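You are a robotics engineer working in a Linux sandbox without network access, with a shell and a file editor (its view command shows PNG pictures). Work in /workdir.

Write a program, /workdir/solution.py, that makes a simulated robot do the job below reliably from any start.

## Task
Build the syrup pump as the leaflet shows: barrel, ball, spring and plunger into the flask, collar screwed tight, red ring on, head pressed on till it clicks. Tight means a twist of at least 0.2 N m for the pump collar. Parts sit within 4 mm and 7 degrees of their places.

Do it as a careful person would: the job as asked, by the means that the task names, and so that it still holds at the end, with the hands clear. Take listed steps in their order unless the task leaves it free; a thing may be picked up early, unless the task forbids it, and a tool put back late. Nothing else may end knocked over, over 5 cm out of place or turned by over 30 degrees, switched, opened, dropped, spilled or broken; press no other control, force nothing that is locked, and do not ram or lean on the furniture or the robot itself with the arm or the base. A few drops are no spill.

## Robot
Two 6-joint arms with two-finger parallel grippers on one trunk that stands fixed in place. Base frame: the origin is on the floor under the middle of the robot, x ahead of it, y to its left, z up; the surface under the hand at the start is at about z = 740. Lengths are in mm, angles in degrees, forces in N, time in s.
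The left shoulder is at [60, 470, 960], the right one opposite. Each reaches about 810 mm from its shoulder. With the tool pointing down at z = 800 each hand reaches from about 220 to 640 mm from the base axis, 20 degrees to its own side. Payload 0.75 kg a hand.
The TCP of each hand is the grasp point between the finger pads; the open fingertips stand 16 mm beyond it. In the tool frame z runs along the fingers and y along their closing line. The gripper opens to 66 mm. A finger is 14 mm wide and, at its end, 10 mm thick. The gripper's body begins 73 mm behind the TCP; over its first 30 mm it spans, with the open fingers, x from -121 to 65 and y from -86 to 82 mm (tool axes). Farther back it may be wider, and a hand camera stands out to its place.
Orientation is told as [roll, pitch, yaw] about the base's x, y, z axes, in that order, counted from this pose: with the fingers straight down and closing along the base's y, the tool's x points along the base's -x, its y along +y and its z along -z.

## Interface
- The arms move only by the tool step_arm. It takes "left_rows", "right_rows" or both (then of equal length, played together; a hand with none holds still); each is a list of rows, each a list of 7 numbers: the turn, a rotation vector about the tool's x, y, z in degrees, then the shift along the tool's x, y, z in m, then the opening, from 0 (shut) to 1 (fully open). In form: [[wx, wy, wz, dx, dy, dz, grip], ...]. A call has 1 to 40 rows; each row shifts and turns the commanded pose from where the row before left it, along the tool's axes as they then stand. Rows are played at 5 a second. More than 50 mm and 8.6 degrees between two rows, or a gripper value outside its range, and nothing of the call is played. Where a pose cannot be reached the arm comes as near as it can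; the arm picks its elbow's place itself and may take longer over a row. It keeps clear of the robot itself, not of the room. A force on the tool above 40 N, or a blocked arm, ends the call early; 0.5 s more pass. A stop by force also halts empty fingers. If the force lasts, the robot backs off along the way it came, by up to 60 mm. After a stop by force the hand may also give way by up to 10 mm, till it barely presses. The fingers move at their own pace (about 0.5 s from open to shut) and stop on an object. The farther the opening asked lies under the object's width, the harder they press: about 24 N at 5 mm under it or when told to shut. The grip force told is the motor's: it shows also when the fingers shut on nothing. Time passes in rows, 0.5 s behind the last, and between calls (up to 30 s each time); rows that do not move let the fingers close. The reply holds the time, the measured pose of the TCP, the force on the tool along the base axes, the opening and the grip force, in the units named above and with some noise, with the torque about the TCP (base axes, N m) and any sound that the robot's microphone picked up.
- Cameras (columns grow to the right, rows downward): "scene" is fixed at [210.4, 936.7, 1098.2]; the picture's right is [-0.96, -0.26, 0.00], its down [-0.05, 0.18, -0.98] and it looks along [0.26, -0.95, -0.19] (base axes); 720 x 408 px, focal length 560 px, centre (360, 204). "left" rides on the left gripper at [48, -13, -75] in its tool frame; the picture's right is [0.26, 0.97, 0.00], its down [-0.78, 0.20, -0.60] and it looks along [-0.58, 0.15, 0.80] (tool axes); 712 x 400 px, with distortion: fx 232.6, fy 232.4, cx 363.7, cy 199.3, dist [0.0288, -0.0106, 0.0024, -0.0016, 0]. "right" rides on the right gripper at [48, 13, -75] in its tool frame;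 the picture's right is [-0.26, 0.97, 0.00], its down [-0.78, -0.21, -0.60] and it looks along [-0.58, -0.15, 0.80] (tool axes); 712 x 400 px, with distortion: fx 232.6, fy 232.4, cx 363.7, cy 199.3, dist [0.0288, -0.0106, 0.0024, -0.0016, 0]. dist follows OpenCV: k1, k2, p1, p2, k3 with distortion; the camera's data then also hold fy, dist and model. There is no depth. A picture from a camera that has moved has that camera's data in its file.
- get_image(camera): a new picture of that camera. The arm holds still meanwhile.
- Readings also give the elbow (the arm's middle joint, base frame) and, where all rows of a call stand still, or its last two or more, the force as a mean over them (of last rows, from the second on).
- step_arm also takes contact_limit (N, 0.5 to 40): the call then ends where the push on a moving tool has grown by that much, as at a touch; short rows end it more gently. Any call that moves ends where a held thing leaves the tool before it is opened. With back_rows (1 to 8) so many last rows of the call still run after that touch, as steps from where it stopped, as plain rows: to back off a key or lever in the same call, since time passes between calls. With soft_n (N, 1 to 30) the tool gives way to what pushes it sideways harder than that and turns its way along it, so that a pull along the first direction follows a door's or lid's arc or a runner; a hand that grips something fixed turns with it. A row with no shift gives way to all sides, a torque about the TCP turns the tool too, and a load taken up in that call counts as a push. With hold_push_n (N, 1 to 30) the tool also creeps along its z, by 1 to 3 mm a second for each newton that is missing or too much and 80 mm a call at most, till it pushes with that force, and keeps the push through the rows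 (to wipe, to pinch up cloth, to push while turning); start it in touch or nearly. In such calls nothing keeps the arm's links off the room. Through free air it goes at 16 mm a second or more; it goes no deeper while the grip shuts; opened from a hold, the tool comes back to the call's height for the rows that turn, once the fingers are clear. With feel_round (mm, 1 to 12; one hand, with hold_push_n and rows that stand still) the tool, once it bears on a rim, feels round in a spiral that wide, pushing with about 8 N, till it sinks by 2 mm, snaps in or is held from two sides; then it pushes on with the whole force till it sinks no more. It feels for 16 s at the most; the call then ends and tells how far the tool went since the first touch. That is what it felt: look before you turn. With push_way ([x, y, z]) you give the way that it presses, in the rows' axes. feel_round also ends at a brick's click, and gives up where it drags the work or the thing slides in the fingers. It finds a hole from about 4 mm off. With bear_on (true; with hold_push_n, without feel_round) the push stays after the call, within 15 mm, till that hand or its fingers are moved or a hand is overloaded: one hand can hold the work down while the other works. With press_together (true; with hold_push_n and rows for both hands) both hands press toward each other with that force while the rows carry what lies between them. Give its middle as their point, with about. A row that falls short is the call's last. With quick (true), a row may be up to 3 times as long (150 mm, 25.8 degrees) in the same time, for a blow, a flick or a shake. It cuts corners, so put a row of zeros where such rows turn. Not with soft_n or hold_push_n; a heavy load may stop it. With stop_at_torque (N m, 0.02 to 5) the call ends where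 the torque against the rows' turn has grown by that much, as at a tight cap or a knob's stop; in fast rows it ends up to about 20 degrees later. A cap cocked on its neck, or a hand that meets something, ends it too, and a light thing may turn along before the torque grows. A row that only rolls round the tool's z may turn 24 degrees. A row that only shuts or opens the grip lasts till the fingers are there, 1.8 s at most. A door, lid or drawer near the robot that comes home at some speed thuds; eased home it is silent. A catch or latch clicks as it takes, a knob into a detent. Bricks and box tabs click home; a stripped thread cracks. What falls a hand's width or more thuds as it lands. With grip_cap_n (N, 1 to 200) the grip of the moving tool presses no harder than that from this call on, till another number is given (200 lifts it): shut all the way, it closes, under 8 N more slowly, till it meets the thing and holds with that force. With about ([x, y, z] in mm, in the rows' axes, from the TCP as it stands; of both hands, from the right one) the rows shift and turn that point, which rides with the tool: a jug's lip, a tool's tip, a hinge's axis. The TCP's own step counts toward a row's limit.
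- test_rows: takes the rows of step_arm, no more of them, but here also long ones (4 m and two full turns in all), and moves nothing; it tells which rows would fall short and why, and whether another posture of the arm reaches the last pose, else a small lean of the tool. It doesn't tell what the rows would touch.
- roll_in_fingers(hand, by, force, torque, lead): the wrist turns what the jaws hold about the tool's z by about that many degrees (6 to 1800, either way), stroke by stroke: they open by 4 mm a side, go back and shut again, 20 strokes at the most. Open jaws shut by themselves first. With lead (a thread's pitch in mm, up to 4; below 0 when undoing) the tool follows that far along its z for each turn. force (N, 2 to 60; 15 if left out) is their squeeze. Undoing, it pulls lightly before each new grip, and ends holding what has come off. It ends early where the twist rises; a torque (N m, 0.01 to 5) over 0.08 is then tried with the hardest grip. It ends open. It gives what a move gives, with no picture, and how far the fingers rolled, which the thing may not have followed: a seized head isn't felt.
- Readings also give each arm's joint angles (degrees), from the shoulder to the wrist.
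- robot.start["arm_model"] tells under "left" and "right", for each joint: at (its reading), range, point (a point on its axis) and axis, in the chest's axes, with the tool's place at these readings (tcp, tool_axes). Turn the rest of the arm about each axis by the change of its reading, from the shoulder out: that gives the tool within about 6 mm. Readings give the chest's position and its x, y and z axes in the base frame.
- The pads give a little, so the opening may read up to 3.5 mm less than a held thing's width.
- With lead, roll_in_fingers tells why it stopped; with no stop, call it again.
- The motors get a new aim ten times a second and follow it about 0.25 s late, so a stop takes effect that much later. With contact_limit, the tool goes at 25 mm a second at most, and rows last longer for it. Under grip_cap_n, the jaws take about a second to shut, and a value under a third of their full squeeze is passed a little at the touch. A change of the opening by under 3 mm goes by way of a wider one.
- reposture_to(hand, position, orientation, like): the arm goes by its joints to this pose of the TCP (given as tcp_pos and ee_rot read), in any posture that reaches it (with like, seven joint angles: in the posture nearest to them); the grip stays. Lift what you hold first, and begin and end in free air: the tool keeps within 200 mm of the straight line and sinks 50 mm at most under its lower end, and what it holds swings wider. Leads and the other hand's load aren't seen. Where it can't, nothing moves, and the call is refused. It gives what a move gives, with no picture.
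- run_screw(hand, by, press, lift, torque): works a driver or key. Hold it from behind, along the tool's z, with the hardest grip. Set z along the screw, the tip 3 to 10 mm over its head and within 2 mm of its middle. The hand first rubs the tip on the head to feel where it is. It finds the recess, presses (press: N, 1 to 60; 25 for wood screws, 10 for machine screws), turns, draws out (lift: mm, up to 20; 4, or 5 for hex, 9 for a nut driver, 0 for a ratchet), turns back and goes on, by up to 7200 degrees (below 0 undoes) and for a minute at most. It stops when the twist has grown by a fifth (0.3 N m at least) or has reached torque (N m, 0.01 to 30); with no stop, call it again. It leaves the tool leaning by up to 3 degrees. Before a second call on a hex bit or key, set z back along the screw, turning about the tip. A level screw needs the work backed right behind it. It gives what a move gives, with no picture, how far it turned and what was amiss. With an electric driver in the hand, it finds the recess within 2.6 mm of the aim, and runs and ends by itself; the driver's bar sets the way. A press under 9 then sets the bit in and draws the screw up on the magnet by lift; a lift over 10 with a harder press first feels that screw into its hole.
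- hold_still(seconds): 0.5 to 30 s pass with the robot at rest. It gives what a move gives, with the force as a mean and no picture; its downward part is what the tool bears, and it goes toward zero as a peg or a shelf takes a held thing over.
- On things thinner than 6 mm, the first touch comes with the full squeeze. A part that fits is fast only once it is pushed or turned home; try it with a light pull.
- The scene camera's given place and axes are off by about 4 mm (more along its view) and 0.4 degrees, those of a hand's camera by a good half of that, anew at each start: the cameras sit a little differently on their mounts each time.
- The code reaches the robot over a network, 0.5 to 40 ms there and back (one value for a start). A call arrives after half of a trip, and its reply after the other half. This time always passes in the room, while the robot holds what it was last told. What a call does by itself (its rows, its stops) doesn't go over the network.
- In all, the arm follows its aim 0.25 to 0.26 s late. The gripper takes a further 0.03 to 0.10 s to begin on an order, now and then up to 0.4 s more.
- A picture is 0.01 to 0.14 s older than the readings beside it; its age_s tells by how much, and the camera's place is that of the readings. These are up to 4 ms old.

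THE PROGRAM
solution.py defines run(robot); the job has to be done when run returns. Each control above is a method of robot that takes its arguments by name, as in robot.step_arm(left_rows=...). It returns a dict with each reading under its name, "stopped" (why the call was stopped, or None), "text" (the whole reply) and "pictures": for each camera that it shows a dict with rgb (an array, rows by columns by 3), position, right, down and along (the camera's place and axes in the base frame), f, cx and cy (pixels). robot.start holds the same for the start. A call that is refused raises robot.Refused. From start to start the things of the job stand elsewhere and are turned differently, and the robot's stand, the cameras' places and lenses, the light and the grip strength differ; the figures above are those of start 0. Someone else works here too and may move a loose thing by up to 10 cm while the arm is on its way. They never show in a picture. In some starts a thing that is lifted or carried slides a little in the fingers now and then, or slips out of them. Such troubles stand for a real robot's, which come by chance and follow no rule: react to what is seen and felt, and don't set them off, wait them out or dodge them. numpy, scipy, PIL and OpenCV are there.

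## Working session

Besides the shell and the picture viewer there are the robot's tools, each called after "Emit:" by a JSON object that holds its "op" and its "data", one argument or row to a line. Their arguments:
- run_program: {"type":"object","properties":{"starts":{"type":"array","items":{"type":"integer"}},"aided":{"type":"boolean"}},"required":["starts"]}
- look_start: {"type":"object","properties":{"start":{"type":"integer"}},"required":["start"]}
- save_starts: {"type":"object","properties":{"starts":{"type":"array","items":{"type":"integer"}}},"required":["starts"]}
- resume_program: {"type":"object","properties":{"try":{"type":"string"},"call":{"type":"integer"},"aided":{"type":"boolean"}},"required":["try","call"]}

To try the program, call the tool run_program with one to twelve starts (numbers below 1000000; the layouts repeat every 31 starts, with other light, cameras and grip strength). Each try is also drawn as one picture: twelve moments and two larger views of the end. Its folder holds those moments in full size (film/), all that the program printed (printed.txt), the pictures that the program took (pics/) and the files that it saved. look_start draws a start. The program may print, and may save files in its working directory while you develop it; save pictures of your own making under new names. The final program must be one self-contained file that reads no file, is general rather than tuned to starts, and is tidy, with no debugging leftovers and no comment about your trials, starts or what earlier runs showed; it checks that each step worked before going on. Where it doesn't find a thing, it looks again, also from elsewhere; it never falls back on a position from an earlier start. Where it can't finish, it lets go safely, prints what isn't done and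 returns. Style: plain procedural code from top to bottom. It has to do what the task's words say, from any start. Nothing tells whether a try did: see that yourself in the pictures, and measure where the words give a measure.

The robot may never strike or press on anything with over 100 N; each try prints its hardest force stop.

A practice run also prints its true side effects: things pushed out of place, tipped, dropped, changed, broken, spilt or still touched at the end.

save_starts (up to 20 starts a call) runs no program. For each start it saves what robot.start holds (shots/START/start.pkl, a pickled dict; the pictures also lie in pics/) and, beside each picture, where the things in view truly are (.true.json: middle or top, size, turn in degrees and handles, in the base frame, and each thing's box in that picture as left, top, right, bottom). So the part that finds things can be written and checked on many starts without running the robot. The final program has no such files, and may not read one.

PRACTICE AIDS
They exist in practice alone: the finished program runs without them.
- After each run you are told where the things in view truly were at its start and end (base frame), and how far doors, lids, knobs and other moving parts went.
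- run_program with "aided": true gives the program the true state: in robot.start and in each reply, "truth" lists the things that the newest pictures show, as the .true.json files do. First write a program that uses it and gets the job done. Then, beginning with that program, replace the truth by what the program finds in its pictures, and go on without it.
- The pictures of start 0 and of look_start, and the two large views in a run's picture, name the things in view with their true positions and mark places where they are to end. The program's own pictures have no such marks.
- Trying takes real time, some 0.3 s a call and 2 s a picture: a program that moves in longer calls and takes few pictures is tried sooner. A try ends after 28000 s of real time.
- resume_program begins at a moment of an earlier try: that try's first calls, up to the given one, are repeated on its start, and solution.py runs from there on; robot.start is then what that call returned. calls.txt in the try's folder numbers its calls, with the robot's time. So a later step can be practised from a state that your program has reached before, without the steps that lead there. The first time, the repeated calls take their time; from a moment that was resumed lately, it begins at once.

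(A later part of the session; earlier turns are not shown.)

View /workdir/tmp/a.png

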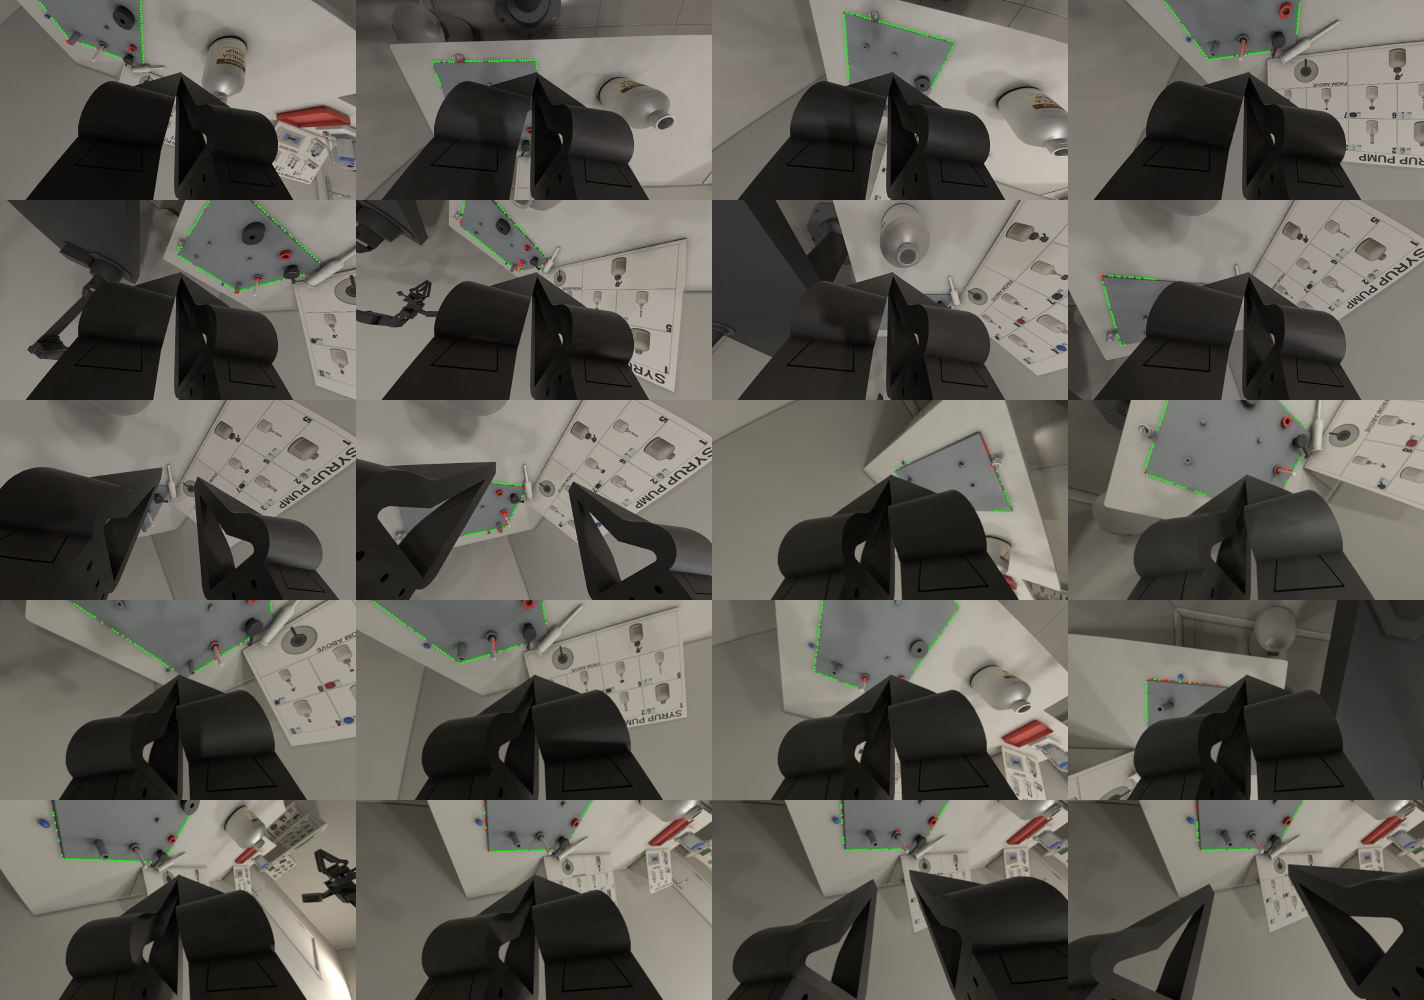

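```bash
cd /workdir && ls && cat src/10_core.py
```

```text
__pycache__
build.sh
dev_wrap.py
devlib.py
exp
mont.py
pics
py
runs
sheet.py
shots
solution.py
src
start0
tmp
"""Builds the syrup pump: barrel, ball, spring, plunger, collar, ring and head go onto the flask.

Lengths are in mm, angles in degrees. A pose is a pair (place, axes) in the base frame.
"""
import cv2
import numpy as np
from scipy import ndimage
from scipy.optimize import least_squares
from scipy.spatial.transform import Rotation

HANDS = ("left", "right")
SIDE = {"left": 1, "right": -1}
UP = np.array([0.0, 0.0, 1.0])
TABLE_Z, BOARD_Z = 740.0, 748.0
FULL_OPEN = 66.0

STATE = {}


class Trouble(Exception):
    """A step did not work out."""


# ---------------------------------------------------------------- geometry

def unit(v):
    v = np.asarray(v, float)
    return v / (np.linalg.norm(v, axis=-1, keepdims=True) + 1e-12)


def turn(vector):
    return Rotation.from_rotvec(vector, degrees=True).as_matrix()


def turn_of(axes):
    return Rotation.from_matrix(axes).as_rotvec(degrees=True)


def about_y(angle):
    c, s = np.cos(np.radians(angle)), np.sin(np.radians(angle))
    return np.array([[c, 0, s], [0, 1, 0], [-s, 0, c]])


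def about_z(angle):
    c, s = np.cos(np.radians(angle)), np.sin(np.radians(angle))
    return np.array([[c, -s, 0], [s, c, 0], [0, 0, 1]])


def heading(angle):
    return about_z(angle)[:, 0]


def bearing(v):
    return np.degrees(np.arctan2(v[1], v[0]))


def wrap(angle):
    return (angle + 180) % 360 - 180


def angle_between(a, b):
    return np.degrees(np.arccos(np.clip(unit(a) @ unit(b), -1, 1)))


def frame_on(axis):
    """Axes whose z is the given direction."""
    z = unit(axis)
    x = unit(np.cross([0, 1, 0] if abs(z[1]) < 0.9 else [1, 0, 0], z))
    return np.column_stack([x, np.cross(z, x), z])


# ---------------------------------------------------------------- the arms' kinematics

UPPER_ARM = np.array([59.55, 0.0, 300.0])
FOREARM, WRIST_TO_TCP = 300.0, 199.8
TOOL_DOWN = np.diag([-1.0, 1.0, -1.0])
JOINT_LOW = np.array([-60, -60, 22, -150, 14, -168])
JOINT_HIGH = np.array([130, 66, 160, 150, 120, 168])


def shoulder(hand):
    return np.array([60.0, 470.0 * SIDE[hand], 960.0])


def links(hand, q):
    """The elbow, the wrist, the tool's axes and the six joint axes."""
    s = SIDE[hand]
    waist = about_z(-s * q[0])
    fore = waist @ about_y(q[1] + q[2])
    rolled = fore @ about_z(-s * q[3])
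    tool = rolled @ about_y(q[4]) @ about_z(-s * q[5])
    elbow = shoulder(hand) + waist @ about_y(q[1]) @ UPPER_ARM
    axes = np.array([-s * UP, waist[:, 1], waist[:, 1], -s * fore[:, 2], rolled[:, 1], -s * tool[:, 2]])
    return elbow, elbow + FOREARM * fore[:, 2], tool, axes


def forward(hand, q):
    _, wrist, tool, _ = links(hand, q)
    return wrist + WRIST_TO_TCP * tool[:, 2], tool


def inverse(hand, place, axes):
    """The joint angles for a pose; out of reach, those of the stretched arm."""
    s = SIDE[hand]
    wrist = place - WRIST_TO_TCP * axes[:, 2] - shoulder(hand)
    upper = np.linalg.norm(UPPER_ARM)
    crook = np.arctan2(UPPER_ARM[0], UPPER_ARM[2])
    bend = np.arccos(np.clip((wrist @ wrist - upper ** 2 - FOREARM ** 2) / (2 * upper * FOREARM), -1, 1))
    lean = np.arctan2(np.hypot(*wrist[:2]), wrist[2])
    lean -= np.arctan2(FOREARM * np.sin(bend), upper + FOREARM * np.cos(bend))
    q = np.degrees([-s * np.arctan2(wrist[1], wrist[0]), lean - crook, bend + crook])
    m = (about_z(-s * q[0]) @ about_y(q[1] + q[2])).T @ axes
    return np.r_[q, np.degrees([-s * np.arctan2(m[1, 2], m[0, 2]), np.arccos(np.clip(m[2, 2], -1, 1)),
                                -s * np.arctan2(m[2, 1], -m[2, 0])])]


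def weight_torque(hand, q):
    """The torque of the arm's own weight on each joint, N m."""
    elbow, wrist, tool, axes = links(hand, q)
    base = shoulder(hand)
    points = np.array([base, base, elbow, wrist, wrist, wrist])
    centres = np.array([(base + elbow) / 2, 0.45 * elbow + 0.55 * wrist, wrist + tool @ [-10, 0, 90]])
    carried = np.array([[0.8, 0.7, 0.9]] * 2 + [[0, 0.7, 0.9]] + [[0, 0, 0.9]] * 3)
    moment = carried @ centres - carried.sum(1)[:, None] * points
    return 0.00981 * (moment[:, 0] * axes[:, 1] - moment[:, 1] * axes[:, 0])


def joint_error(hand, q):
    """What the joints truly stand beyond their readings."""
    arm = STATE[hand]
    return arm["offsets"] + arm["flex"] * (weight_torque(hand, q) - [0, 7, 3.8, 0, 0, 0])


def true_pose(hand, q):
    return forward(hand, q + joint_error(hand, q))


def joints_for(hand, place, axes):
    """The readings at which the tool truly has this pose."""
    q = inverse(hand, place, axes)
    return q - joint_error(hand, q)


def joint_margin(q):
    return min((q - JOINT_LOW).min(), (JOINT_HIGH - q).min())


def sag_and_drag(hand, q):
    """How far each joint hangs beyond its command, and how far friction makes it trail."""
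    load = weight_torque(hand, q)
    sag = [0, 0.35, 0, 0, -0.15, 0] + load * [0, 0.1, 0.17, 0.4, 0.3, 0]
    return sag, np.array([0.27, 0.13 * abs(load[1]), 0.45, 0.25, 0.2, 0.4])


# ---------------------------------------------------------------- moving

def take_reply(reply):
    STATE["reply"] = reply
    for hand in HANDS:
        axes = Rotation.from_euler("xyz", reply[hand + "_ee_rot"], degrees=True).as_matrix() @ TOOL_DOWN
        STATE[hand]["q"] = inverse(hand, np.array(reply[hand + "_tcp_pos"], float), axes)
        STATE[hand]["width"] = reply[hand + "_grip_width"]
    return reply


def begin(robot):
    STATE.clear()
    STATE["robot"] = robot
    for hand in HANDS:
        STATE[hand] = {"offsets": np.zeros(6), "flex": np.zeros(6), "mount": np.zeros(6), "grip": FULL_OPEN}
    take_reply(robot.start)
    for hand in HANDS:
        STATE[hand]["command"] = STATE[hand]["q"].copy()


def tool_pose(hand):
    return true_pose(hand, STATE[hand]["q"])


def play(hand, commands, **options):
    """Sends joint commands, one a row. Returns why the arm was stopped, if it was."""
    arm = STATE[hand]
    rows = []
    place, axes = forward(hand, arm["command"])
    for q in commands:
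        goal, goal_axes = forward(hand, q)
        spin = turn_of(axes.T @ goal_axes)
        count = int(max(np.linalg.norm(goal - place) / 48, np.linalg.norm(spin) / 8.4)) + 1
        for k in range(count):
            shift = (axes @ turn(spin * k / count)).T @ (goal - place) / count / 1000
            rows.append([float(v) for v in (*(spin / count), *shift, arm["grip"] / FULL_OPEN)])
        place, axes = goal, goal_axes
    arm["command"] = np.array(commands[-1])
    for k in range(0, len(rows), 40):
        reply = take_reply(STATE["robot"].step_arm(**{hand + "_rows": rows[k:k + 40]}, **options))
        if reply["stopped"]:
            lose_command(hand)
            return reply["stopped"]
    return None


def lose_command(hand):
    """After a move that the robot steered itself, the command is only known roughly."""
    arm = STATE[hand]
    arm["command"] = arm["q"] - sag_and_drag(hand, arm["q"])[0]
    arm["lost"] = True


def renew_command(hand):
    """In free air, gives the arm an absolute command at the place where it stands."""
    arm = STATE[hand]
    command = arm["q"] - sag_and_drag(hand, arm["q"])[0]
    place, axes = forward(hand, command)
    angles = Rotation.from_matrix(axes @ TOOL_DOWN).as_euler("xyz", degrees=True)
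    try:
        take_reply(STATE["robot"].reposture_to(hand=hand, position=place.tolist(), orientation=angles.tolist(),
                                               like=np.insert(command, 2, 0).tolist()))
    except STATE["robot"].Refused:
        return
    arm["command"], arm["lost"] = command, False


def follow(hand, path, **options):
    """Leads the joints along a list of readings, making up for sag and friction."""
    commands, last, way = [], STATE[hand]["q"].copy(), np.zeros(6)
    for q in path:
        moved = abs(q - last) > 0.08
        way[moved] = np.sign(q - last)[moved]
        last[moved] = q[moved]
        sag, drag = sag_and_drag(hand, q)
        commands.append(q - sag + way * drag)
    return play(hand, commands, **options)


def joint_path(hand, start, goal, step=35.0):
    """Readings along a move by the joints, gentle at its ends."""
    rough = [forward(hand, start + (goal - start) * t) for t in np.linspace(0, 1, 7)]
    length = sum(max(np.linalg.norm(b[0] - a[0]) / step, np.linalg.norm(turn_of(a[1].T @ b[1])) / 7)
                 for a, b in zip(rough, rough[1:]))
    shares = np.cumsum([0.5] + [1.0] * int(length) + [0.5, 0.2])
    return [start + (goal - start) * t for t in shares / shares[-1]]


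def straight_path(hand, start, goal, step=10.0):
    """Readings along a straight move between two true poses."""
    spin = turn_of(start[1].T @ goal[1])
    count = int(max(np.linalg.norm(goal[0] - start[0]) / step, np.linalg.norm(spin) / 5)) + 1
    return [joints_for(hand, start[0] + (goal[0] - start[0]) * t, start[1] @ turn(spin * t))
            for t in np.arange(1, count + 1) / count]


def move_joints(hand, goal, step=35.0):
    return follow(hand, joint_path(hand, STATE[hand]["q"], np.asarray(goal, float), step))


def move_straight(hand, place, axes, step=10.0, **options):
    return follow(hand, straight_path(hand, tool_pose(hand), (place, axes), step), **options)


def set_grip(hand, width, **options):
    STATE[hand]["grip"] = float(np.clip(width, 0, FULL_OPEN))
    play(hand, [STATE[hand]["command"]] * 2, **options)
    return STATE[hand]["width"]
```

```bash
cd /workdir && cat src/20_camera.py src/30_calibrate.py
```

```text
# ---------------------------------------------------------------- the hand cameras

LEFT_CAMERA_PLACE = np.array([47.8, -12.7, -74.85])
LEFT_CAMERA_AXES = Rotation.from_matrix(np.array([[0.2558, 0.9667, 0.0], [-0.776, 0.2054, -0.5965],
                                                  [-0.5766, 0.1526, 0.8026]]).T).as_matrix()


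def camera_in_tool(hand):
    mirror = np.array([1, SIDE[hand], 1])
    axes = mirror[:, None] * LEFT_CAMERA_AXES * [SIDE[hand], 1, 1]
    mount = STATE[hand]["mount"]
    return LEFT_CAMERA_PLACE * mirror + mount[:3], turn(mount[3:]) @ axes


def camera_pose(hand, q):
    place, axes = true_pose(hand, q)
    offset, twist = camera_in_tool(hand)
    return place + axes @ offset, axes @ twist


def project(view, points, pose=None):
    place, axes = view["pose"] if pose is None else pose
    lens = view["lens"]
    seen = (np.asarray(points, float) - place) @ axes
    depth = np.maximum(seen[..., 2], 0.01)
    x, y = seen[..., 0] / depth, seen[..., 1] / depth
    k1, k2, p1, p2 = lens["dist"][:4]
    r2 = np.minimum(x * x + y * y, 4.2)
    gain = 1 + k1 * r2 + k2 * r2 * r2
    near = r2 < 4.2
    return np.stack([lens["f"] * (x * gain + near * (2 * p1 * x * y + p2 * (r2 + 2 * x * x))) + lens["cx"],
                     lens["fy"] * (y * gain + near * (p1 * (r2 + 2 * y * y) + 2 * p2 * x * y)) + lens["cy"]], -1)


def rays(view, pixels):
    """Directions of pixels in the camera's own axes."""
    lens = view["lens"]
    pixels = np.asarray(pixels, float)
    a, b = (pixels[..., 0] - lens["cx"]) / lens["f"], (pixels[..., 1] - lens["cy"]) / lens["fy"]
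    k1, k2, p1, p2 = lens["dist"][:4]
    x, y = a, b
    for _ in range(8):
        r2 = np.minimum(x * x + y * y, 4.2)
        gain = 1 + k1 * r2 + k2 * r2 * r2
        x, y = (a - 2 * p1 * x * y - p2 * (r2 + 2 * x * x)) / gain, (b - p1 * (r2 + 2 * y * y) - 2 * p2 * x * y) / gain
    return np.stack([x, y, np.ones_like(x)], -1)


def on_plane(pose, directions, height):
    d = directions @ pose[1].T
    return pose[0] + d * ((height - pose[0][2]) / np.minimum(d[..., 2], -1e-3))[..., None]


def sample(image, pixels):
    """The picture's values at these pixels; zero outside it."""
    flat = np.clip(np.asarray(pixels, np.float32).reshape(-1, 2), -9999, 9999)
    padded = np.zeros(((len(flat) // 1024 + 1) * 1024, 2), np.float32)
    padded[:len(flat)] = flat
    values = cv2.remap(image, padded.reshape(-1, 1024, 2), None, cv2.INTER_LINEAR, borderMode=cv2.BORDER_CONSTANT)
    return values.reshape((-1,) + image.shape[2:])[:len(flat)].reshape(np.shape(pixels)[:-1] + image.shape[2:])


def blur(image, sigma):
    return cv2.GaussianBlur(image.astype(np.float32), (0, 0), sigma)


def make_view(hand, picture):
    arm = STATE[hand]
    return {"hand": hand, "rgb": np.asarray(picture["rgb"], np.float32), "q": arm["q"].copy(), "width": arm["width"],
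            "lens": {key: picture[key] for key in ("f", "fy", "cx", "cy", "dist")}, "pose": camera_pose(hand, arm["q"])}


def look(hand):
    return make_view(hand, STATE["robot"].get_image(camera=hand)["pictures"][hand])


# One finger in the tool's axes, y counted from its pad: the corners of the tip, and the far ends of the
# two long edges that the camera sees. FINGER_PIECES are convex pieces that together cover the finger.
FINGER_EDGES = np.array([[8.77, 0.33, 17.34], [-1.13, -0.08, 16.29], [20.04, 26.13, -39.86], [-28.84, 7.68, -60.23]])
FINGER_PIECES = [np.vstack([FINGER_EDGES, [19, 8, -60]]),
                 np.array([[17.2 + 10.5 * np.cos(a), y, -49 + 10.5 * np.sin(a)]
                           for a in np.radians(np.arange(-90, 91, 30)) for y in (6.5, 27.5)]),
                 np.array([[x, y, z] for x, z in ((19.7, -48), (19.7, -75), (-29, -60), (-29, -72)) for y in (7, 27.5)])]


def on_finger(points, width, side):
    return (points + [0, width / 2, 0]) * [1, side, 1]


def fill_hull(mask, pixels, value):
    corners = cv2.convexHull(np.clip(pixels * 16, -60000, 60000).astype(np.int32))
    cv2.fillConvexPoly(mask, corners, value, shift=4)


def free_of_fingers(view):
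    """1 where the picture shows something other than the hand's own fingers."""
    if "free" not in view:
        mask = np.ones(view["rgb"].shape[:2], np.uint8)
        for side in (-1, 1):
            for piece in FINGER_PIECES:
                points = on_finger(piece, view["width"], side)
                fill_hull(mask, project(view, points, camera_in_tool(view["hand"])), 0)
        view["free"] = cv2.erode(mask, np.ones((7, 7)), borderValue=1).astype(np.float32)
    return view["free"]


def whitened(view):
    """The picture divided by the colour of the table top."""
    if "white" not in view:
        rows, columns = view["rgb"].shape[:2]
        grid = np.stack(np.meshgrid(np.arange(4, columns, 8), np.arange(4, rows, 8)), -1).reshape(-1, 2)
        x, y, _ = on_plane(view["pose"], rays(view, grid), TABLE_Z).T
        free = sample(free_of_fingers(view), grid) > 0.5
        table = free & (x > 240) & (x < 740) & (y > -400) & (y < 480)
        colours = sample(view["rgb"], grid[table if table.sum() > 60 else free])
        light = colours.sum(1)
        low, high = np.percentile(light, [82, 96])
        view["white"] = view["rgb"] / np.median(colours[(light >= low) & (light <= high)], 0).astype(np.float32)
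    return view["white"]


def step_along(image, pixels, normals, reach, sign=1):
    """Looks along each normal for the steepest rise (sign -1: fall, 0: either). Returns offsets and heights."""
    spots = np.arange(-reach - 1.5, reach + 1.6, 0.5)
    values = sample(image, pixels[:, None] + normals[:, None] * spots[None, :, None])
    rise = values[:, 4:] - values[:, :-4]
    if rise.ndim == 3:
        rise = np.linalg.norm(rise, axis=2) / np.sqrt(3)
    else:
        sign = np.broadcast_to(sign, len(pixels))[:, None]
        rise = np.where(sign == 0, abs(rise), rise * sign)
    rows = np.arange(len(pixels))
    best = (rise[:, 1:-1] * (1 - 0.4 * (spots[3:-3] / reach) ** 2)).argmax(1) + 1
    before, peak, after = rise[rows, best - 1], rise[rows, best], rise[rows, best + 1]
    fine = np.clip(0.25 * (before - after) / np.minimum(before - 2 * peak + after, -1e-6), -0.5, 0.5)
    return spots[best + 2] + fine, np.where((peak >= before) & (peak >= after), peak, 0)


def normals_of(view, points, tangents, pose=None):
    pixels = project(view, points, pose)
    along = unit(project(view, points + 0.1 * tangents, pose) - pixels)
    return pixels, np.column_stack([-along[:, 1], along[:, 0]])


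# ---------------------------------------------------------------- calibration

BOARD_HALF = np.array([160.0, 135.0])


def finger_outline(width):
    points, tangents = [], []
    for side in (-1, 1):
        for a, b, shares in ((0, 2, np.linspace(0.08, 0.6, 10)), (1, 0, np.linspace(0.25, 0.75, 4)),
                             (3, 1, np.linspace(0.15, 0.95, 12))):
            edge = FINGER_EDGES[b] - FINGER_EDGES[a]
            points.append(on_finger(FINGER_EDGES[a] + shares[:, None] * edge, width, side))
            tangents.append(np.tile(-side * unit(edge) * [1, side, 1], (len(shares), 1)))
    return np.vstack(points), np.vstack(tangents)


def calibrate_mount(hand, views):
    """Finds how the camera sits on the hand from the outline of the open fingers."""
    arm = STATE[hand]
    greys = [blur(view["rgb"].mean(2), 0.6) for view in views]
    for reach in (16, 10, 6, 3, 2):
        marks = []
        for view, grey in zip(views, greys):
            points, tangents = finger_outline(view["width"])
            pixels, normals = normals_of(view, points, tangents, camera_in_tool(hand))
            light = np.percentile(grey[:120], 75)
            offsets, heights = step_along(np.minimum(grey, 0.5 * light) if reach > 3 else grey, pixels, normals, reach)
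            good = heights > 0.1 * light
            marks.append((view, points[good], (pixels + normals * offsets[:, None])[good], normals[good]))

        def misfit(mount):
            arm["mount"] = mount
            pose = camera_in_tool(hand)
            return np.concatenate([((project(view, points, pose) - seen) * normals).sum(1)
                                   for view, points, seen, normals in marks] + [mount / [8, 8, 8, 0.7, 0.7, 0.7]])

        arm["mount"] = least_squares(misfit, arm["mount"], loss="soft_l1", f_scale=max(0.25, reach / 10)).x


def board_colour(view):
    """True where the picture has the blue-grey of the parts board."""
    white = blur(whitened(view), 1.2) + 0.02
    tint = np.log(white[..., 2] / white[..., 0])
    return (tint > 0.065) & (tint < 0.3) & (white[..., 1] > 0.3) & (white[..., 1] < 0.95) & (free_of_fingers(view) > 0)


def board_rim(view):
    """Pixels at which the board meets the lighter table, with their outward normals."""
    mask = cv2.morphologyEx(board_colour(view).astype(np.uint8), cv2.MORPH_OPEN, np.ones((5, 5)))
    contours = [c[:, 0].astype(float) for c in cv2.findContours(mask, cv2.RETR_EXTERNAL, cv2.CHAIN_APPROX_NONE)[0]
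                if cv2.contourArea(c) > 800]
    if not contours:
        return np.zeros((0, 2)), np.zeros((0, 2))
    pixels = np.vstack([c[::5] for c in contours])
    along = unit(np.vstack([(np.roll(c, -7, 0) - np.roll(c, 7, 0))[::5] for c in contours]))
    normals = np.column_stack([-along[:, 1], along[:, 0]])
    red = blur(whitened(view)[..., 0], 0.7)
    offsets, heights = step_along(red, pixels, normals, 4)
    pixels = pixels + normals * offsets[:, None]
    good = (heights > 0.08) & (sample(red, pixels + 4 * normals) > 1.12 * sample(red, pixels - 4 * normals))
    for way in (-5, 5):
        good &= sample(free_of_fingers(view), pixels + way * normals) > 0.99
    return pixels[good], normals[good]


def rough_board(views):
    xs, ys = np.arange(180, 760, 4.0), np.arange(-460, 240, 4.0)
    grid = np.stack(np.meshgrid(xs, ys, [BOARD_Z], indexing="ij"), -1)[:, :, 0]
    votes = sum(2 * sample(board_colour(view).astype(np.float32), project(view, grid))
                - sample(free_of_fingers(view), project(view, grid)) for view in views)
    fit = ndimage.uniform_filter(np.clip(votes / 2, -1, 1), (BOARD_HALF / 2).astype(int), mode="constant", cval=-1)
    if fit.max() < 0.2:
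        raise Trouble("the parts board is not to be seen")
    i, j = np.unravel_index(fit.argmax(), fit.shape)
    return np.array([xs[i], ys[j], 0.0])


def rim_misfit(view, pose, board, directions, nudged):
    """How far, in pixels, the seen rim lies off the nearest side of the board."""
    axes = about_z(board[2])[:2, :2]
    eye = (pose[0][:2] - board[:2]) @ axes
    rows = np.arange(len(directions))
    spots = (on_plane(pose, directions, BOARD_Z)[:, :2] - board[:2]) @ axes
    outward = (on_plane(pose, nudged, BOARD_Z)[:, :2] - board[:2]) @ axes - spots
    axis = (abs(abs(spots) - BOARD_HALF)).argmin(1)
    side = np.sign(spots[rows, axis])
    facing = side * eye[axis] > BOARD_HALF[axis]
    deeper = (pose[0][2] - TABLE_Z) / (pose[0][2] - BOARD_Z)
    place = eye[axis] + (spots[rows, axis] - eye[axis]) * np.where(facing, deeper, 1)
    return (side * place - BOARD_HALF[axis]) / np.maximum(side * outward[rows, axis], 0.5)


def calibrate_joints(views):
    """Finds the joints' errors and the board's place that make all views of the board's rim agree."""
    board = rough_board(views)
    rims = [(view, rays(view, pixels), rays(view, pixels + normals))
            for view in views for pixels, normals in [board_rim(view)] if len(pixels)]
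    spread = np.r_[np.tile([1, 0.7, 0.7, 2, 1.5, 2, 0.08, 0.25, 0.3, 0.3], 2), 100, 100, 10]

    def adopt(x):
        for hand, part in zip(HANDS, (x[:10], x[10:20])):
            STATE[hand]["offsets"], STATE[hand]["flex"] = part[:6], np.r_[0, part[6:], 0]

    def misfit(x, kept):
        adopt(x)
        return np.concatenate([rim_misfit(view, camera_pose(view["hand"], view["q"]), board + x[20:], seen, nudged)
                               for view, seen, nudged in rims] + [x / spread * kept])

    x = np.zeros(23)
    for scale in (12, 4, 1.2, 0.4):
        fit = least_squares(misfit, x, args=(max(scale, 1) * 0.8,), loss="cauchy", f_scale=scale, x_scale=spread,
                            max_nfev=12)
        x = fit.x
    adopt(x)
    STATE["board"] = board + x[20:]
    for view in views:
        view["pose"] = camera_pose(view["hand"], view["q"])
    return np.median(abs(fit.fun[:-23]))
```

```bash
cd /workdir && cat dev_wrap.py devlib.py exp/survey.py build.sh py mont.py; ls runs shots/0 shots/0/pics tmp
```

```text
# ---- development only
import pickle as _pickle, traceback as _tb, time as _time
class _Rec:
    def __init__(s,r): s.r=r; s.start=r.start; s.Refused=r.Refused; s.log=[]; s.n=0; s._put('start',{},r.start)
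    def _put(s,name,kw,rep):
        d={k:v for k,v in rep.items() if k!='pictures'}; d['pictures']={c:{k:v for k,v in p.items() if k!='rgb'} for c,p in (rep.get('pictures') or {}).items()}
        s.log.append(dict(n=s.n,name=name,kw=kw,rep=d,cal={h:{k:np.copy(v) for k,v in STATE[h].items() if k in('offsets','flex','mount','command','q','width')} for h in HANDS if h in STATE}))
    def __getattr__(s,name):
        def f(**kw):
            s.n+=1; rep=getattr(s.r,name)(**kw); s._put(name,kw,rep); return rep
        return f
NOTES=[]
def truth(name):
    for e in STATE['robot'].log[::-1]:
        for t in e['rep'].get('truth') or []:
            if name in t['name']: return t
_run=run
def run(robot):
    np.set_printoptions(precision=2,suppress=True,linewidth=200)
    r=_Rec(robot); t=_time.time()
    try: _run(r)
    except Exception: print(_tb.format_exc())
    finally:
        _pickle.dump(dict(log=r.log,notes=NOTES),open('log.pkl','wb'))
import glob, pickle, os, sys
for _f in sorted(glob.glob('/workdir/src/*.py')): exec(compile(open(_f).read(),_f,'exec'))
np.set_printoptions(precision=2,suppress=True,linewidth=200)
def load(run):
    d=pickle.load(open(f'/workdir/runs/{run}/log.pkl','rb'))
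    fs=sorted((int(os.path.basename(f).split('_')[0]),f) for f in glob.glob(f'/workdir/runs/{run}/pics/*.png')); first=fs[0][0]
    it=iter([f for n,f in fs if n!=first])
    for e in d['log']:
        e['files']={h:(f'/workdir/runs/{run}/pics/{first:03d}_{h}.png' if e['n']==0 else next(it)) for h in e['rep']['pictures']}
    return d['log'],d['notes']
def getpic(run,e,h):
    p=dict(e['rep']['pictures'][h]); p['rgb']=cv2.imread(e['files'][h])[...,::-1].copy(); return p
def reset():
    STATE.clear()
    for h in HANDS: STATE[h]={"offsets": np.zeros(6), "flex": np.zeros(6), "mount": np.zeros(6), "grip": 66.0}
def views_of(run,only=None,cal=False):
    L,_=load(run); reset(); out=[]
    for e in L:
        if 'left_tcp_pos' in e['rep']: take_reply(e['rep'])
        for h in e['rep']['pictures']:
            if h in HANDS and (only is None or e['n'] in only):
                if cal and e['cal']:
                    for g in HANDS: STATE[g].update({k:e['cal'][g][k] for k in('offsets','flex','mount')})
                v=make_view(h,getpic(run,e,h)); v['n']=e['n']; out.append(v)
    return out
def truths(run):
    T={}
    for e in load(run)[0]:
        for t in e['rep'].get('truth') or []: T[t['name'].split()[-1]]=t
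    return T
def show(ims,cols,path='/workdir/tmp/a.png',gamma=.75):
    ims=[np.dstack([i]*3) if i.ndim==2 else i for i in ims]; H=max(i.shape[0] for i in ims); W=max(i.shape[1] for i in ims)
    ims=[np.pad(i,((0,H-i.shape[0]),(0,W-i.shape[1]),(0,0))) for i in ims]
    while len(ims)%cols: ims.append(np.zeros_like(ims[0]))
    a=np.vstack([np.hstack(ims[k:k+cols]) for k in range(0,len(ims),cols)])
    cv2.imwrite(path,(255*(np.clip(a,0,255)/255.)**gamma).astype(np.uint8)[...,::-1])
def calibrated(run):
    V=views_of(run,only=range(50))
    for h in HANDS: calibrate_mount(h,[v for v in V if v['hand']==h and v['width']>20])
    V=V[2:]
    for v in V: v['pose']=camera_pose(v['hand'],v['q'])
    m=calibrate_joints(V); return V,m
PARK = [18, -12, 112, 0, 81, 18]
SURVEY = {"left": [[70, -3, 121, -42, 52, 99], [55, 32, 59, 8, 95, 40], [63, 36, 50, 0, 80, 60], [54, 45, 39, -15, 71, 28], [42, 3, 110, 43, 49, -58], [2, 6, 107, 46, 63, -73], [22, -2, 105, 8, 71, -84], [40, 5, 106, -27, 45, -24]],
"right": [[60, -25, 134, -40, 62, 18], [36, 16, 91, 17, 52, 76], [57, 33, 63, -24, 82, 91], [57, 51, 31, -25, 78, 61], [46, 41, 37, 3, 98, 7], [42, 29, 67, -16, 106, -69], [25, 6, 109, 52, 41, -45], [22, 4, 107, 31, 39, -20]]}
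def run(robot):
    begin(robot)
    for h in HANDS:
        move_joints(h,PARK); renew_command(h)
    for h in HANDS:
        set_grip(h,0)
        for k,q in enumerate(SURVEY[h]):
            s=move_joints(h,q); look(h)
            if s or abs(STATE[h]['q']-q).max()>1.5: print(h,k,s,STATE[h]['q']-q)
        for w in(30,66):
            set_grip(h,w); look(h)
        move_joints(h,PARK)
#!/bin/bash
# build.sh [extra files...] : development build
cat src/*.py "$@" dev_wrap.py > solution.py
python3 -m py_compile solution.py
#!/bin/bash
rm -f /workdir/tmp/a.png
cd /workdir; OMP_NUM_THREADS=1 OPENBLAS_NUM_THREADS=1 PYTHONPATH=$PYTHONPATH:/workdir exec python3 "$@"
import sys, cv2, numpy as np
# mont.py out cols scale [x0,y0,x1,y1|-] files...
out,cols,scale,crop=sys.argv[1],int(sys.argv[2]),float(sys.argv[3]),sys.argv[4]
ims=[]
for f in sys.argv[5:]:
    im=cv2.imread(f)
    if crop!='-':
        x0,y0,x1,y1=map(int,crop.split(',')); im=im[y0:y1,x0:x1]
    else: im=im[:400,:712]
    im=np.clip(255*(im/255.)**0.7,0,255).astype(np.uint8)
    im=cv2.resize(im,None,fx=scale,fy=scale,interpolation=cv2.INTER_CUBIC if scale>1 else cv2.INTER_AREA)
    cv2.putText(im,f.split('/')[-1][:-4],(3,14),0,0.45,(0,255,255),1)
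    ims.append(im)
while len(ims)%cols: ims.append(np.zeros_like(ims[0]))
cv2.imwrite(out,np.vstack([np.hstack(ims[k:k+cols]) for k in range(0,len(ims),cols)]))
runs:
002_start1
004_start0
005_start15
005_start8
006_start0
006_start3
006_start5
006_start7
007_start0
007_start1
007_start2
007_start3

shots/0:
pics
start.pkl

shots/0/pics:
000_left.json
000_left.png
000_left.true.json
000_right.json
000_right.png
000_right.true.json
000_scene.json
000_scene.png
000_scene.true.json

tmp:
V.pkl
a.png
b.png
fing.pkl
fing.py
fing2.py
fing3.py
fit1.pkl
fit1.py
fit2.py
fit3.py
fit4.py
plan_survey.py
sheet_left_0.png
sheet_left_1.png
sheet_left_2.png
sheet_left_3.png
sheet_right_0.png
sheet_right_1.png
sheet_right_2.png
sheet_right_3.png
sheet_scene_0.png
sheet_scene_1.png
sheet_scene_2.png
sheet_scene_3.png
t.py
```

View /workdir/start0/pics/000_scene.png

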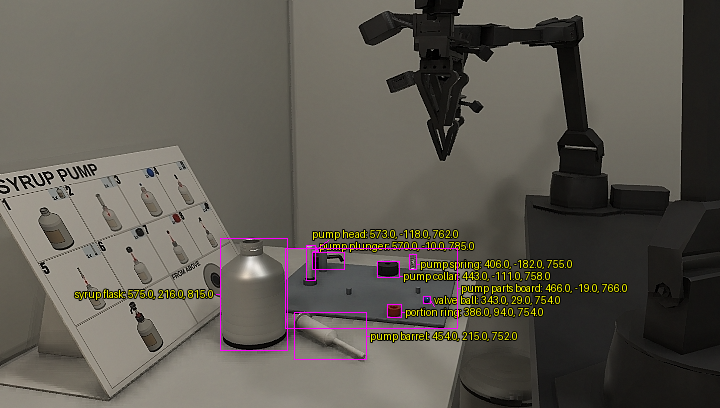

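View /workdir/start0/pics/000_right.png

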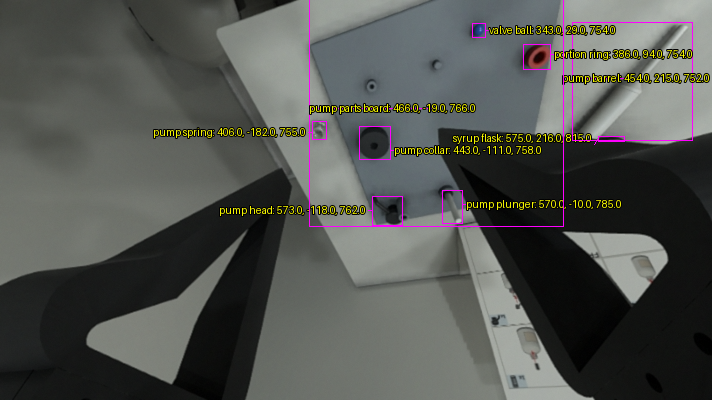

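```bash
cd /workdir && cat shots/0/pics/000_scene.true.json | head -c 5000; ls runs/007_start0 runs/007_start0/pics
```

```text
{"time_s": 0.0, "things": [{"name": "syrup flask", "centre": [575.0, 216.0, 815.0], "size": [95.0, 95.0, 150.0], "yaw": -19.0, "tilt": 0, "foot_top_z": [740.0, 890.0], "box": [220, 238, 287, 350]}, {"name": "pump barrel", "centre": [454.0, 215.0, 752.0], "size": [32.0, 32.0, 138.0], "yaw": 60.0, "tilt": 86, "foot_top_z": [729.0, 775.0], "box": [294, 312, 366, 359]}, {"name": "valve ball", "centre": [343.0, 29.0, 754.0], "size": [12.0, 12.0, 12.0], "yaw": -52.0, "tilt": 0, "foot_top_z": [748.0, 760.0], "box": [423, 296, 430, 303]}, {"name": "pump spring", "centre": [406.0, -182.0, 755.0], "size": [16.0, 15.0, 30.0], "yaw": -76.0, "tilt": 0, "foot_top_z": [740.0, 770.0], "box": [409, 254, 416, 269]}, {"name": "pump plunger", "centre": [570.0, -10.0, 785.0], "size": [17.0, 17.0, 74.0], "yaw": -88.0, "tilt": 0, "foot_top_z": [748.0, 822.0], "box": [306, 245, 315, 280]}, {"name": "portion ring", "centre": [386.0, 94.0, 754.0], "size": [22.0, 22.0, 13.0], "yaw": 46.0, "tilt": 0, "foot_top_z": [748.0, 761.0], "box": [387, 304, 401, 317]}, {"name": "pump collar", "centre": [443.0, -111.0, 758.0], "size": [43.0, 43.0, 20.0], "yaw": -59.0, "tilt": 0, "foot_top_z": [748.0, 768.0], "box": [377, 261, 399, 277]}, {"name": "pump head", "centre": [573.0, -118.0, 762.0], "size": [32.0, 71.0, 29.0], "yaw": -59.0, "tilt": 0, "foot_top_z": [748.0, 777.0], "box": [312, 252, 344, 269]}, {"name": "pump parts board", "centre": [466.0, -19.0, 766.0], "size": [270.0, 320.0, 53.0], "yaw": -88.0, "tilt": 0, "foot_top_z": [740.0, 793.0], "box": [285, 248, 457, 328]}]}runs/007_start0:
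calls.txt
film
film.png
log.pkl
pics
printed.txt
solution.py

runs/007_start0/pics:
000_left.json
000_left.png
000_right.json
000_right.png
000_scene.json
000_scene.png
008_left.json
008_left.png
011_left.json
011_left.png
013_left.json
013_left.png
015_left.json
015_left.png
018_left.json
018_left.png
020_left.json
020_left.png
023_left.json
023_left.png
025_left.json
025_left.png
027_left.json
027_left.png
029_left.json
029_left.png
034_right.json
034_right.png
037_right.json
037_right.png
039_right.json
039_right.png
041_right.json
041_right.png
044_right.json
044_right.png
046_right.json
046_right.png
049_right.json
049_right.png
051_right.json
051_right.png
053_right.json
053_right.png
055_right.json
055_right.png
```

```bash
cd /workdir && cat tmp/fit4.py | head -80; cat tmp/t.py | head -40
```

```text
import sys
for f in('base','kin','cam'): exec(open(f'exp/{f}.py').read())
from scipy.optimize import least_squares
np.set_printoptions(precision=2,suppress=True,linewidth=200,formatter={'float':lambda x:f'{x:5.2f}'})
out=pickle.load(open('tmp/fit1.pkl','rb')); NOM=pickle.load(open('tmp/fing.pkl','rb'))[2]
def grav(h,q):
    p,R,O,A=fk(h,q,True)
    ms=[(0.8,(O[1]+O[2])/2,1),(0.7,O[2]*.45+O[3]*.55,2),(0.9,O[3]+R@[-10,0,90],5)]
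    return np.array([sum(m*9.81*np.cross(c-O[j],[0,0,-1])@A[j]/1000 for m,c,k in ms if k>=j) for j in range(6)])
sig=dict(off=[3]*6,cam=[2,2,2,.3,.3,.3],flex=[1]*4,board=[3,3,.5],size=[3,3,3,1],intr=[3]*4,bl=[.5]*6,gain=[1]*6,base=[3,3,3,1,1],sgrav=[.3]*3,s2=[.5]*12,link=[2]*6)
for run,res in out.items():
 for h in('left','right'):
  D=[r for r in res if r['h']==h and np.median(abs(r['res']))<.11 and abs(r['x'][:3]).max()<13 and (r['tag']=='cal' or r['tag']=='step')]
  for r in D:
    r['g']=grav(h,r['q']); p,R=fk(h,r['q']); cp=cam_pose(r['c']); r['rel']=(R.T@(cp[0]-p),R.T@cp[1]) if sys.argv[1]=='cam' else NOM[h]; r['sg']=np.sign(r['qc']-r['q']+[0,1.1,.55,0,-.1,0])
  for use in (['size','bl','flex'],):
    use=['off','cam','board']+use; sg=np.concatenate([sig[k] for k in use]); ix=np.cumsum([0]+[len(sig[k]) for k in use])
    def un(y):
        x={k:np.zeros(len(v)) for k,v in sig.items()}; x.update({k:y[ix[i]:ix[i+1]] for i,k in enumerate(use)}); return x
    def f(y):
        x=un(y); o=[]
        for r in D:
            a=np.radians(r['q'])
            q=r['q']+x['off']+np.r_[0,x['flex']*r['g'][1:5],0]+x['bl']*r['sg']+x['s2'][:6]*np.sin(2*a)+x['s2'][6:]*np.cos(2*a)
            p,R,O,A=fk(h,q,True); k=x['link']; p=p+k[0]*(O[2]-O[1])/306+k[1]*(O[3]-O[2])/300+k[2]*A[1]+k[3]*A[4]+k[4]*np.cross(A[1],A[0])+k[5]*np.cross(A[4],A[3])
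            pose=(p+R@(r['rel'][0]+x['cam'][:3]),R@Rot.from_rotvec(x['cam'][3:],degrees=True).as_matrix()@r['rel'][1])
            c=dict(r['c']); c['f']+=x['intr'][0]; c['fy']+=x['intr'][1]; c['cx']+=x['intr'][2]; c['cy']+=x['intr'][3]
            P=r['P']-[425,-35,0]; P=P*[1+x['size'][0]/160,1+x['size'][1]/135,1]; P[:,2]+=(P[:,2]<744)*x['size'][2]
            P=P@rz(x['board'][2]).T+[425+x['board'][0],-35+x['board'][1],0]
            o.append(((project(c,pose,P)-r['E'])*r['n']).sum(1)+x['size'][3])
        return np.r_[np.concatenate(o),y/sg*.3]
    o=least_squares(f,np.zeros(len(sg)),loss='cauchy',f_scale=.5); x=un(o.x)
    print(run[-2:],h[0],'med',np.median(abs(o.fun)).round(3),' '.join(k+str(x[k]) for k in (use if len(use)==5 else use[-1:])))
from devlib import *
import time
for st in range(4):
    t=time.time(); run=f'007_start{st}'; V,m=calibrated(run); T=truths(run)
    print(st,'med %.2f'%m,'t %.1f'%(time.time()-t),STATE['board'],T['board']['centre'],T['board']['yaw'])
    for h in HANDS: print('  ',h,STATE[h]['mount'],STATE[h]['offsets'],STATE[h]['flex'])
ims=[]
for v in V:
    im=v['rgb'].copy(); p,n=board_rim(v)
    if len(p):
      r=rim_misfit(v,v['pose'],STATE['board'],rays(v,p),rays(v,p+n))
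      for u,e in zip(p,r): cv2.circle(im,tuple(int(x) for x in u),2,(0,255,0) if abs(e)<1 else (255,0,0),-1)
    ims.append(cv2.resize(im,None,fx=.5,fy=.5,interpolation=cv2.INTER_AREA))
show(ims,4)
```

```bash
cd /workdir && python3 mont.py tmp/a.png 3 0.75 - $(ls runs/007_start0/pics/*_left.png | tail -10 | head -9) $(ls runs/007_start0/pics/*_right.png | tail -10 | head -9)
```

```text
(no output)
```

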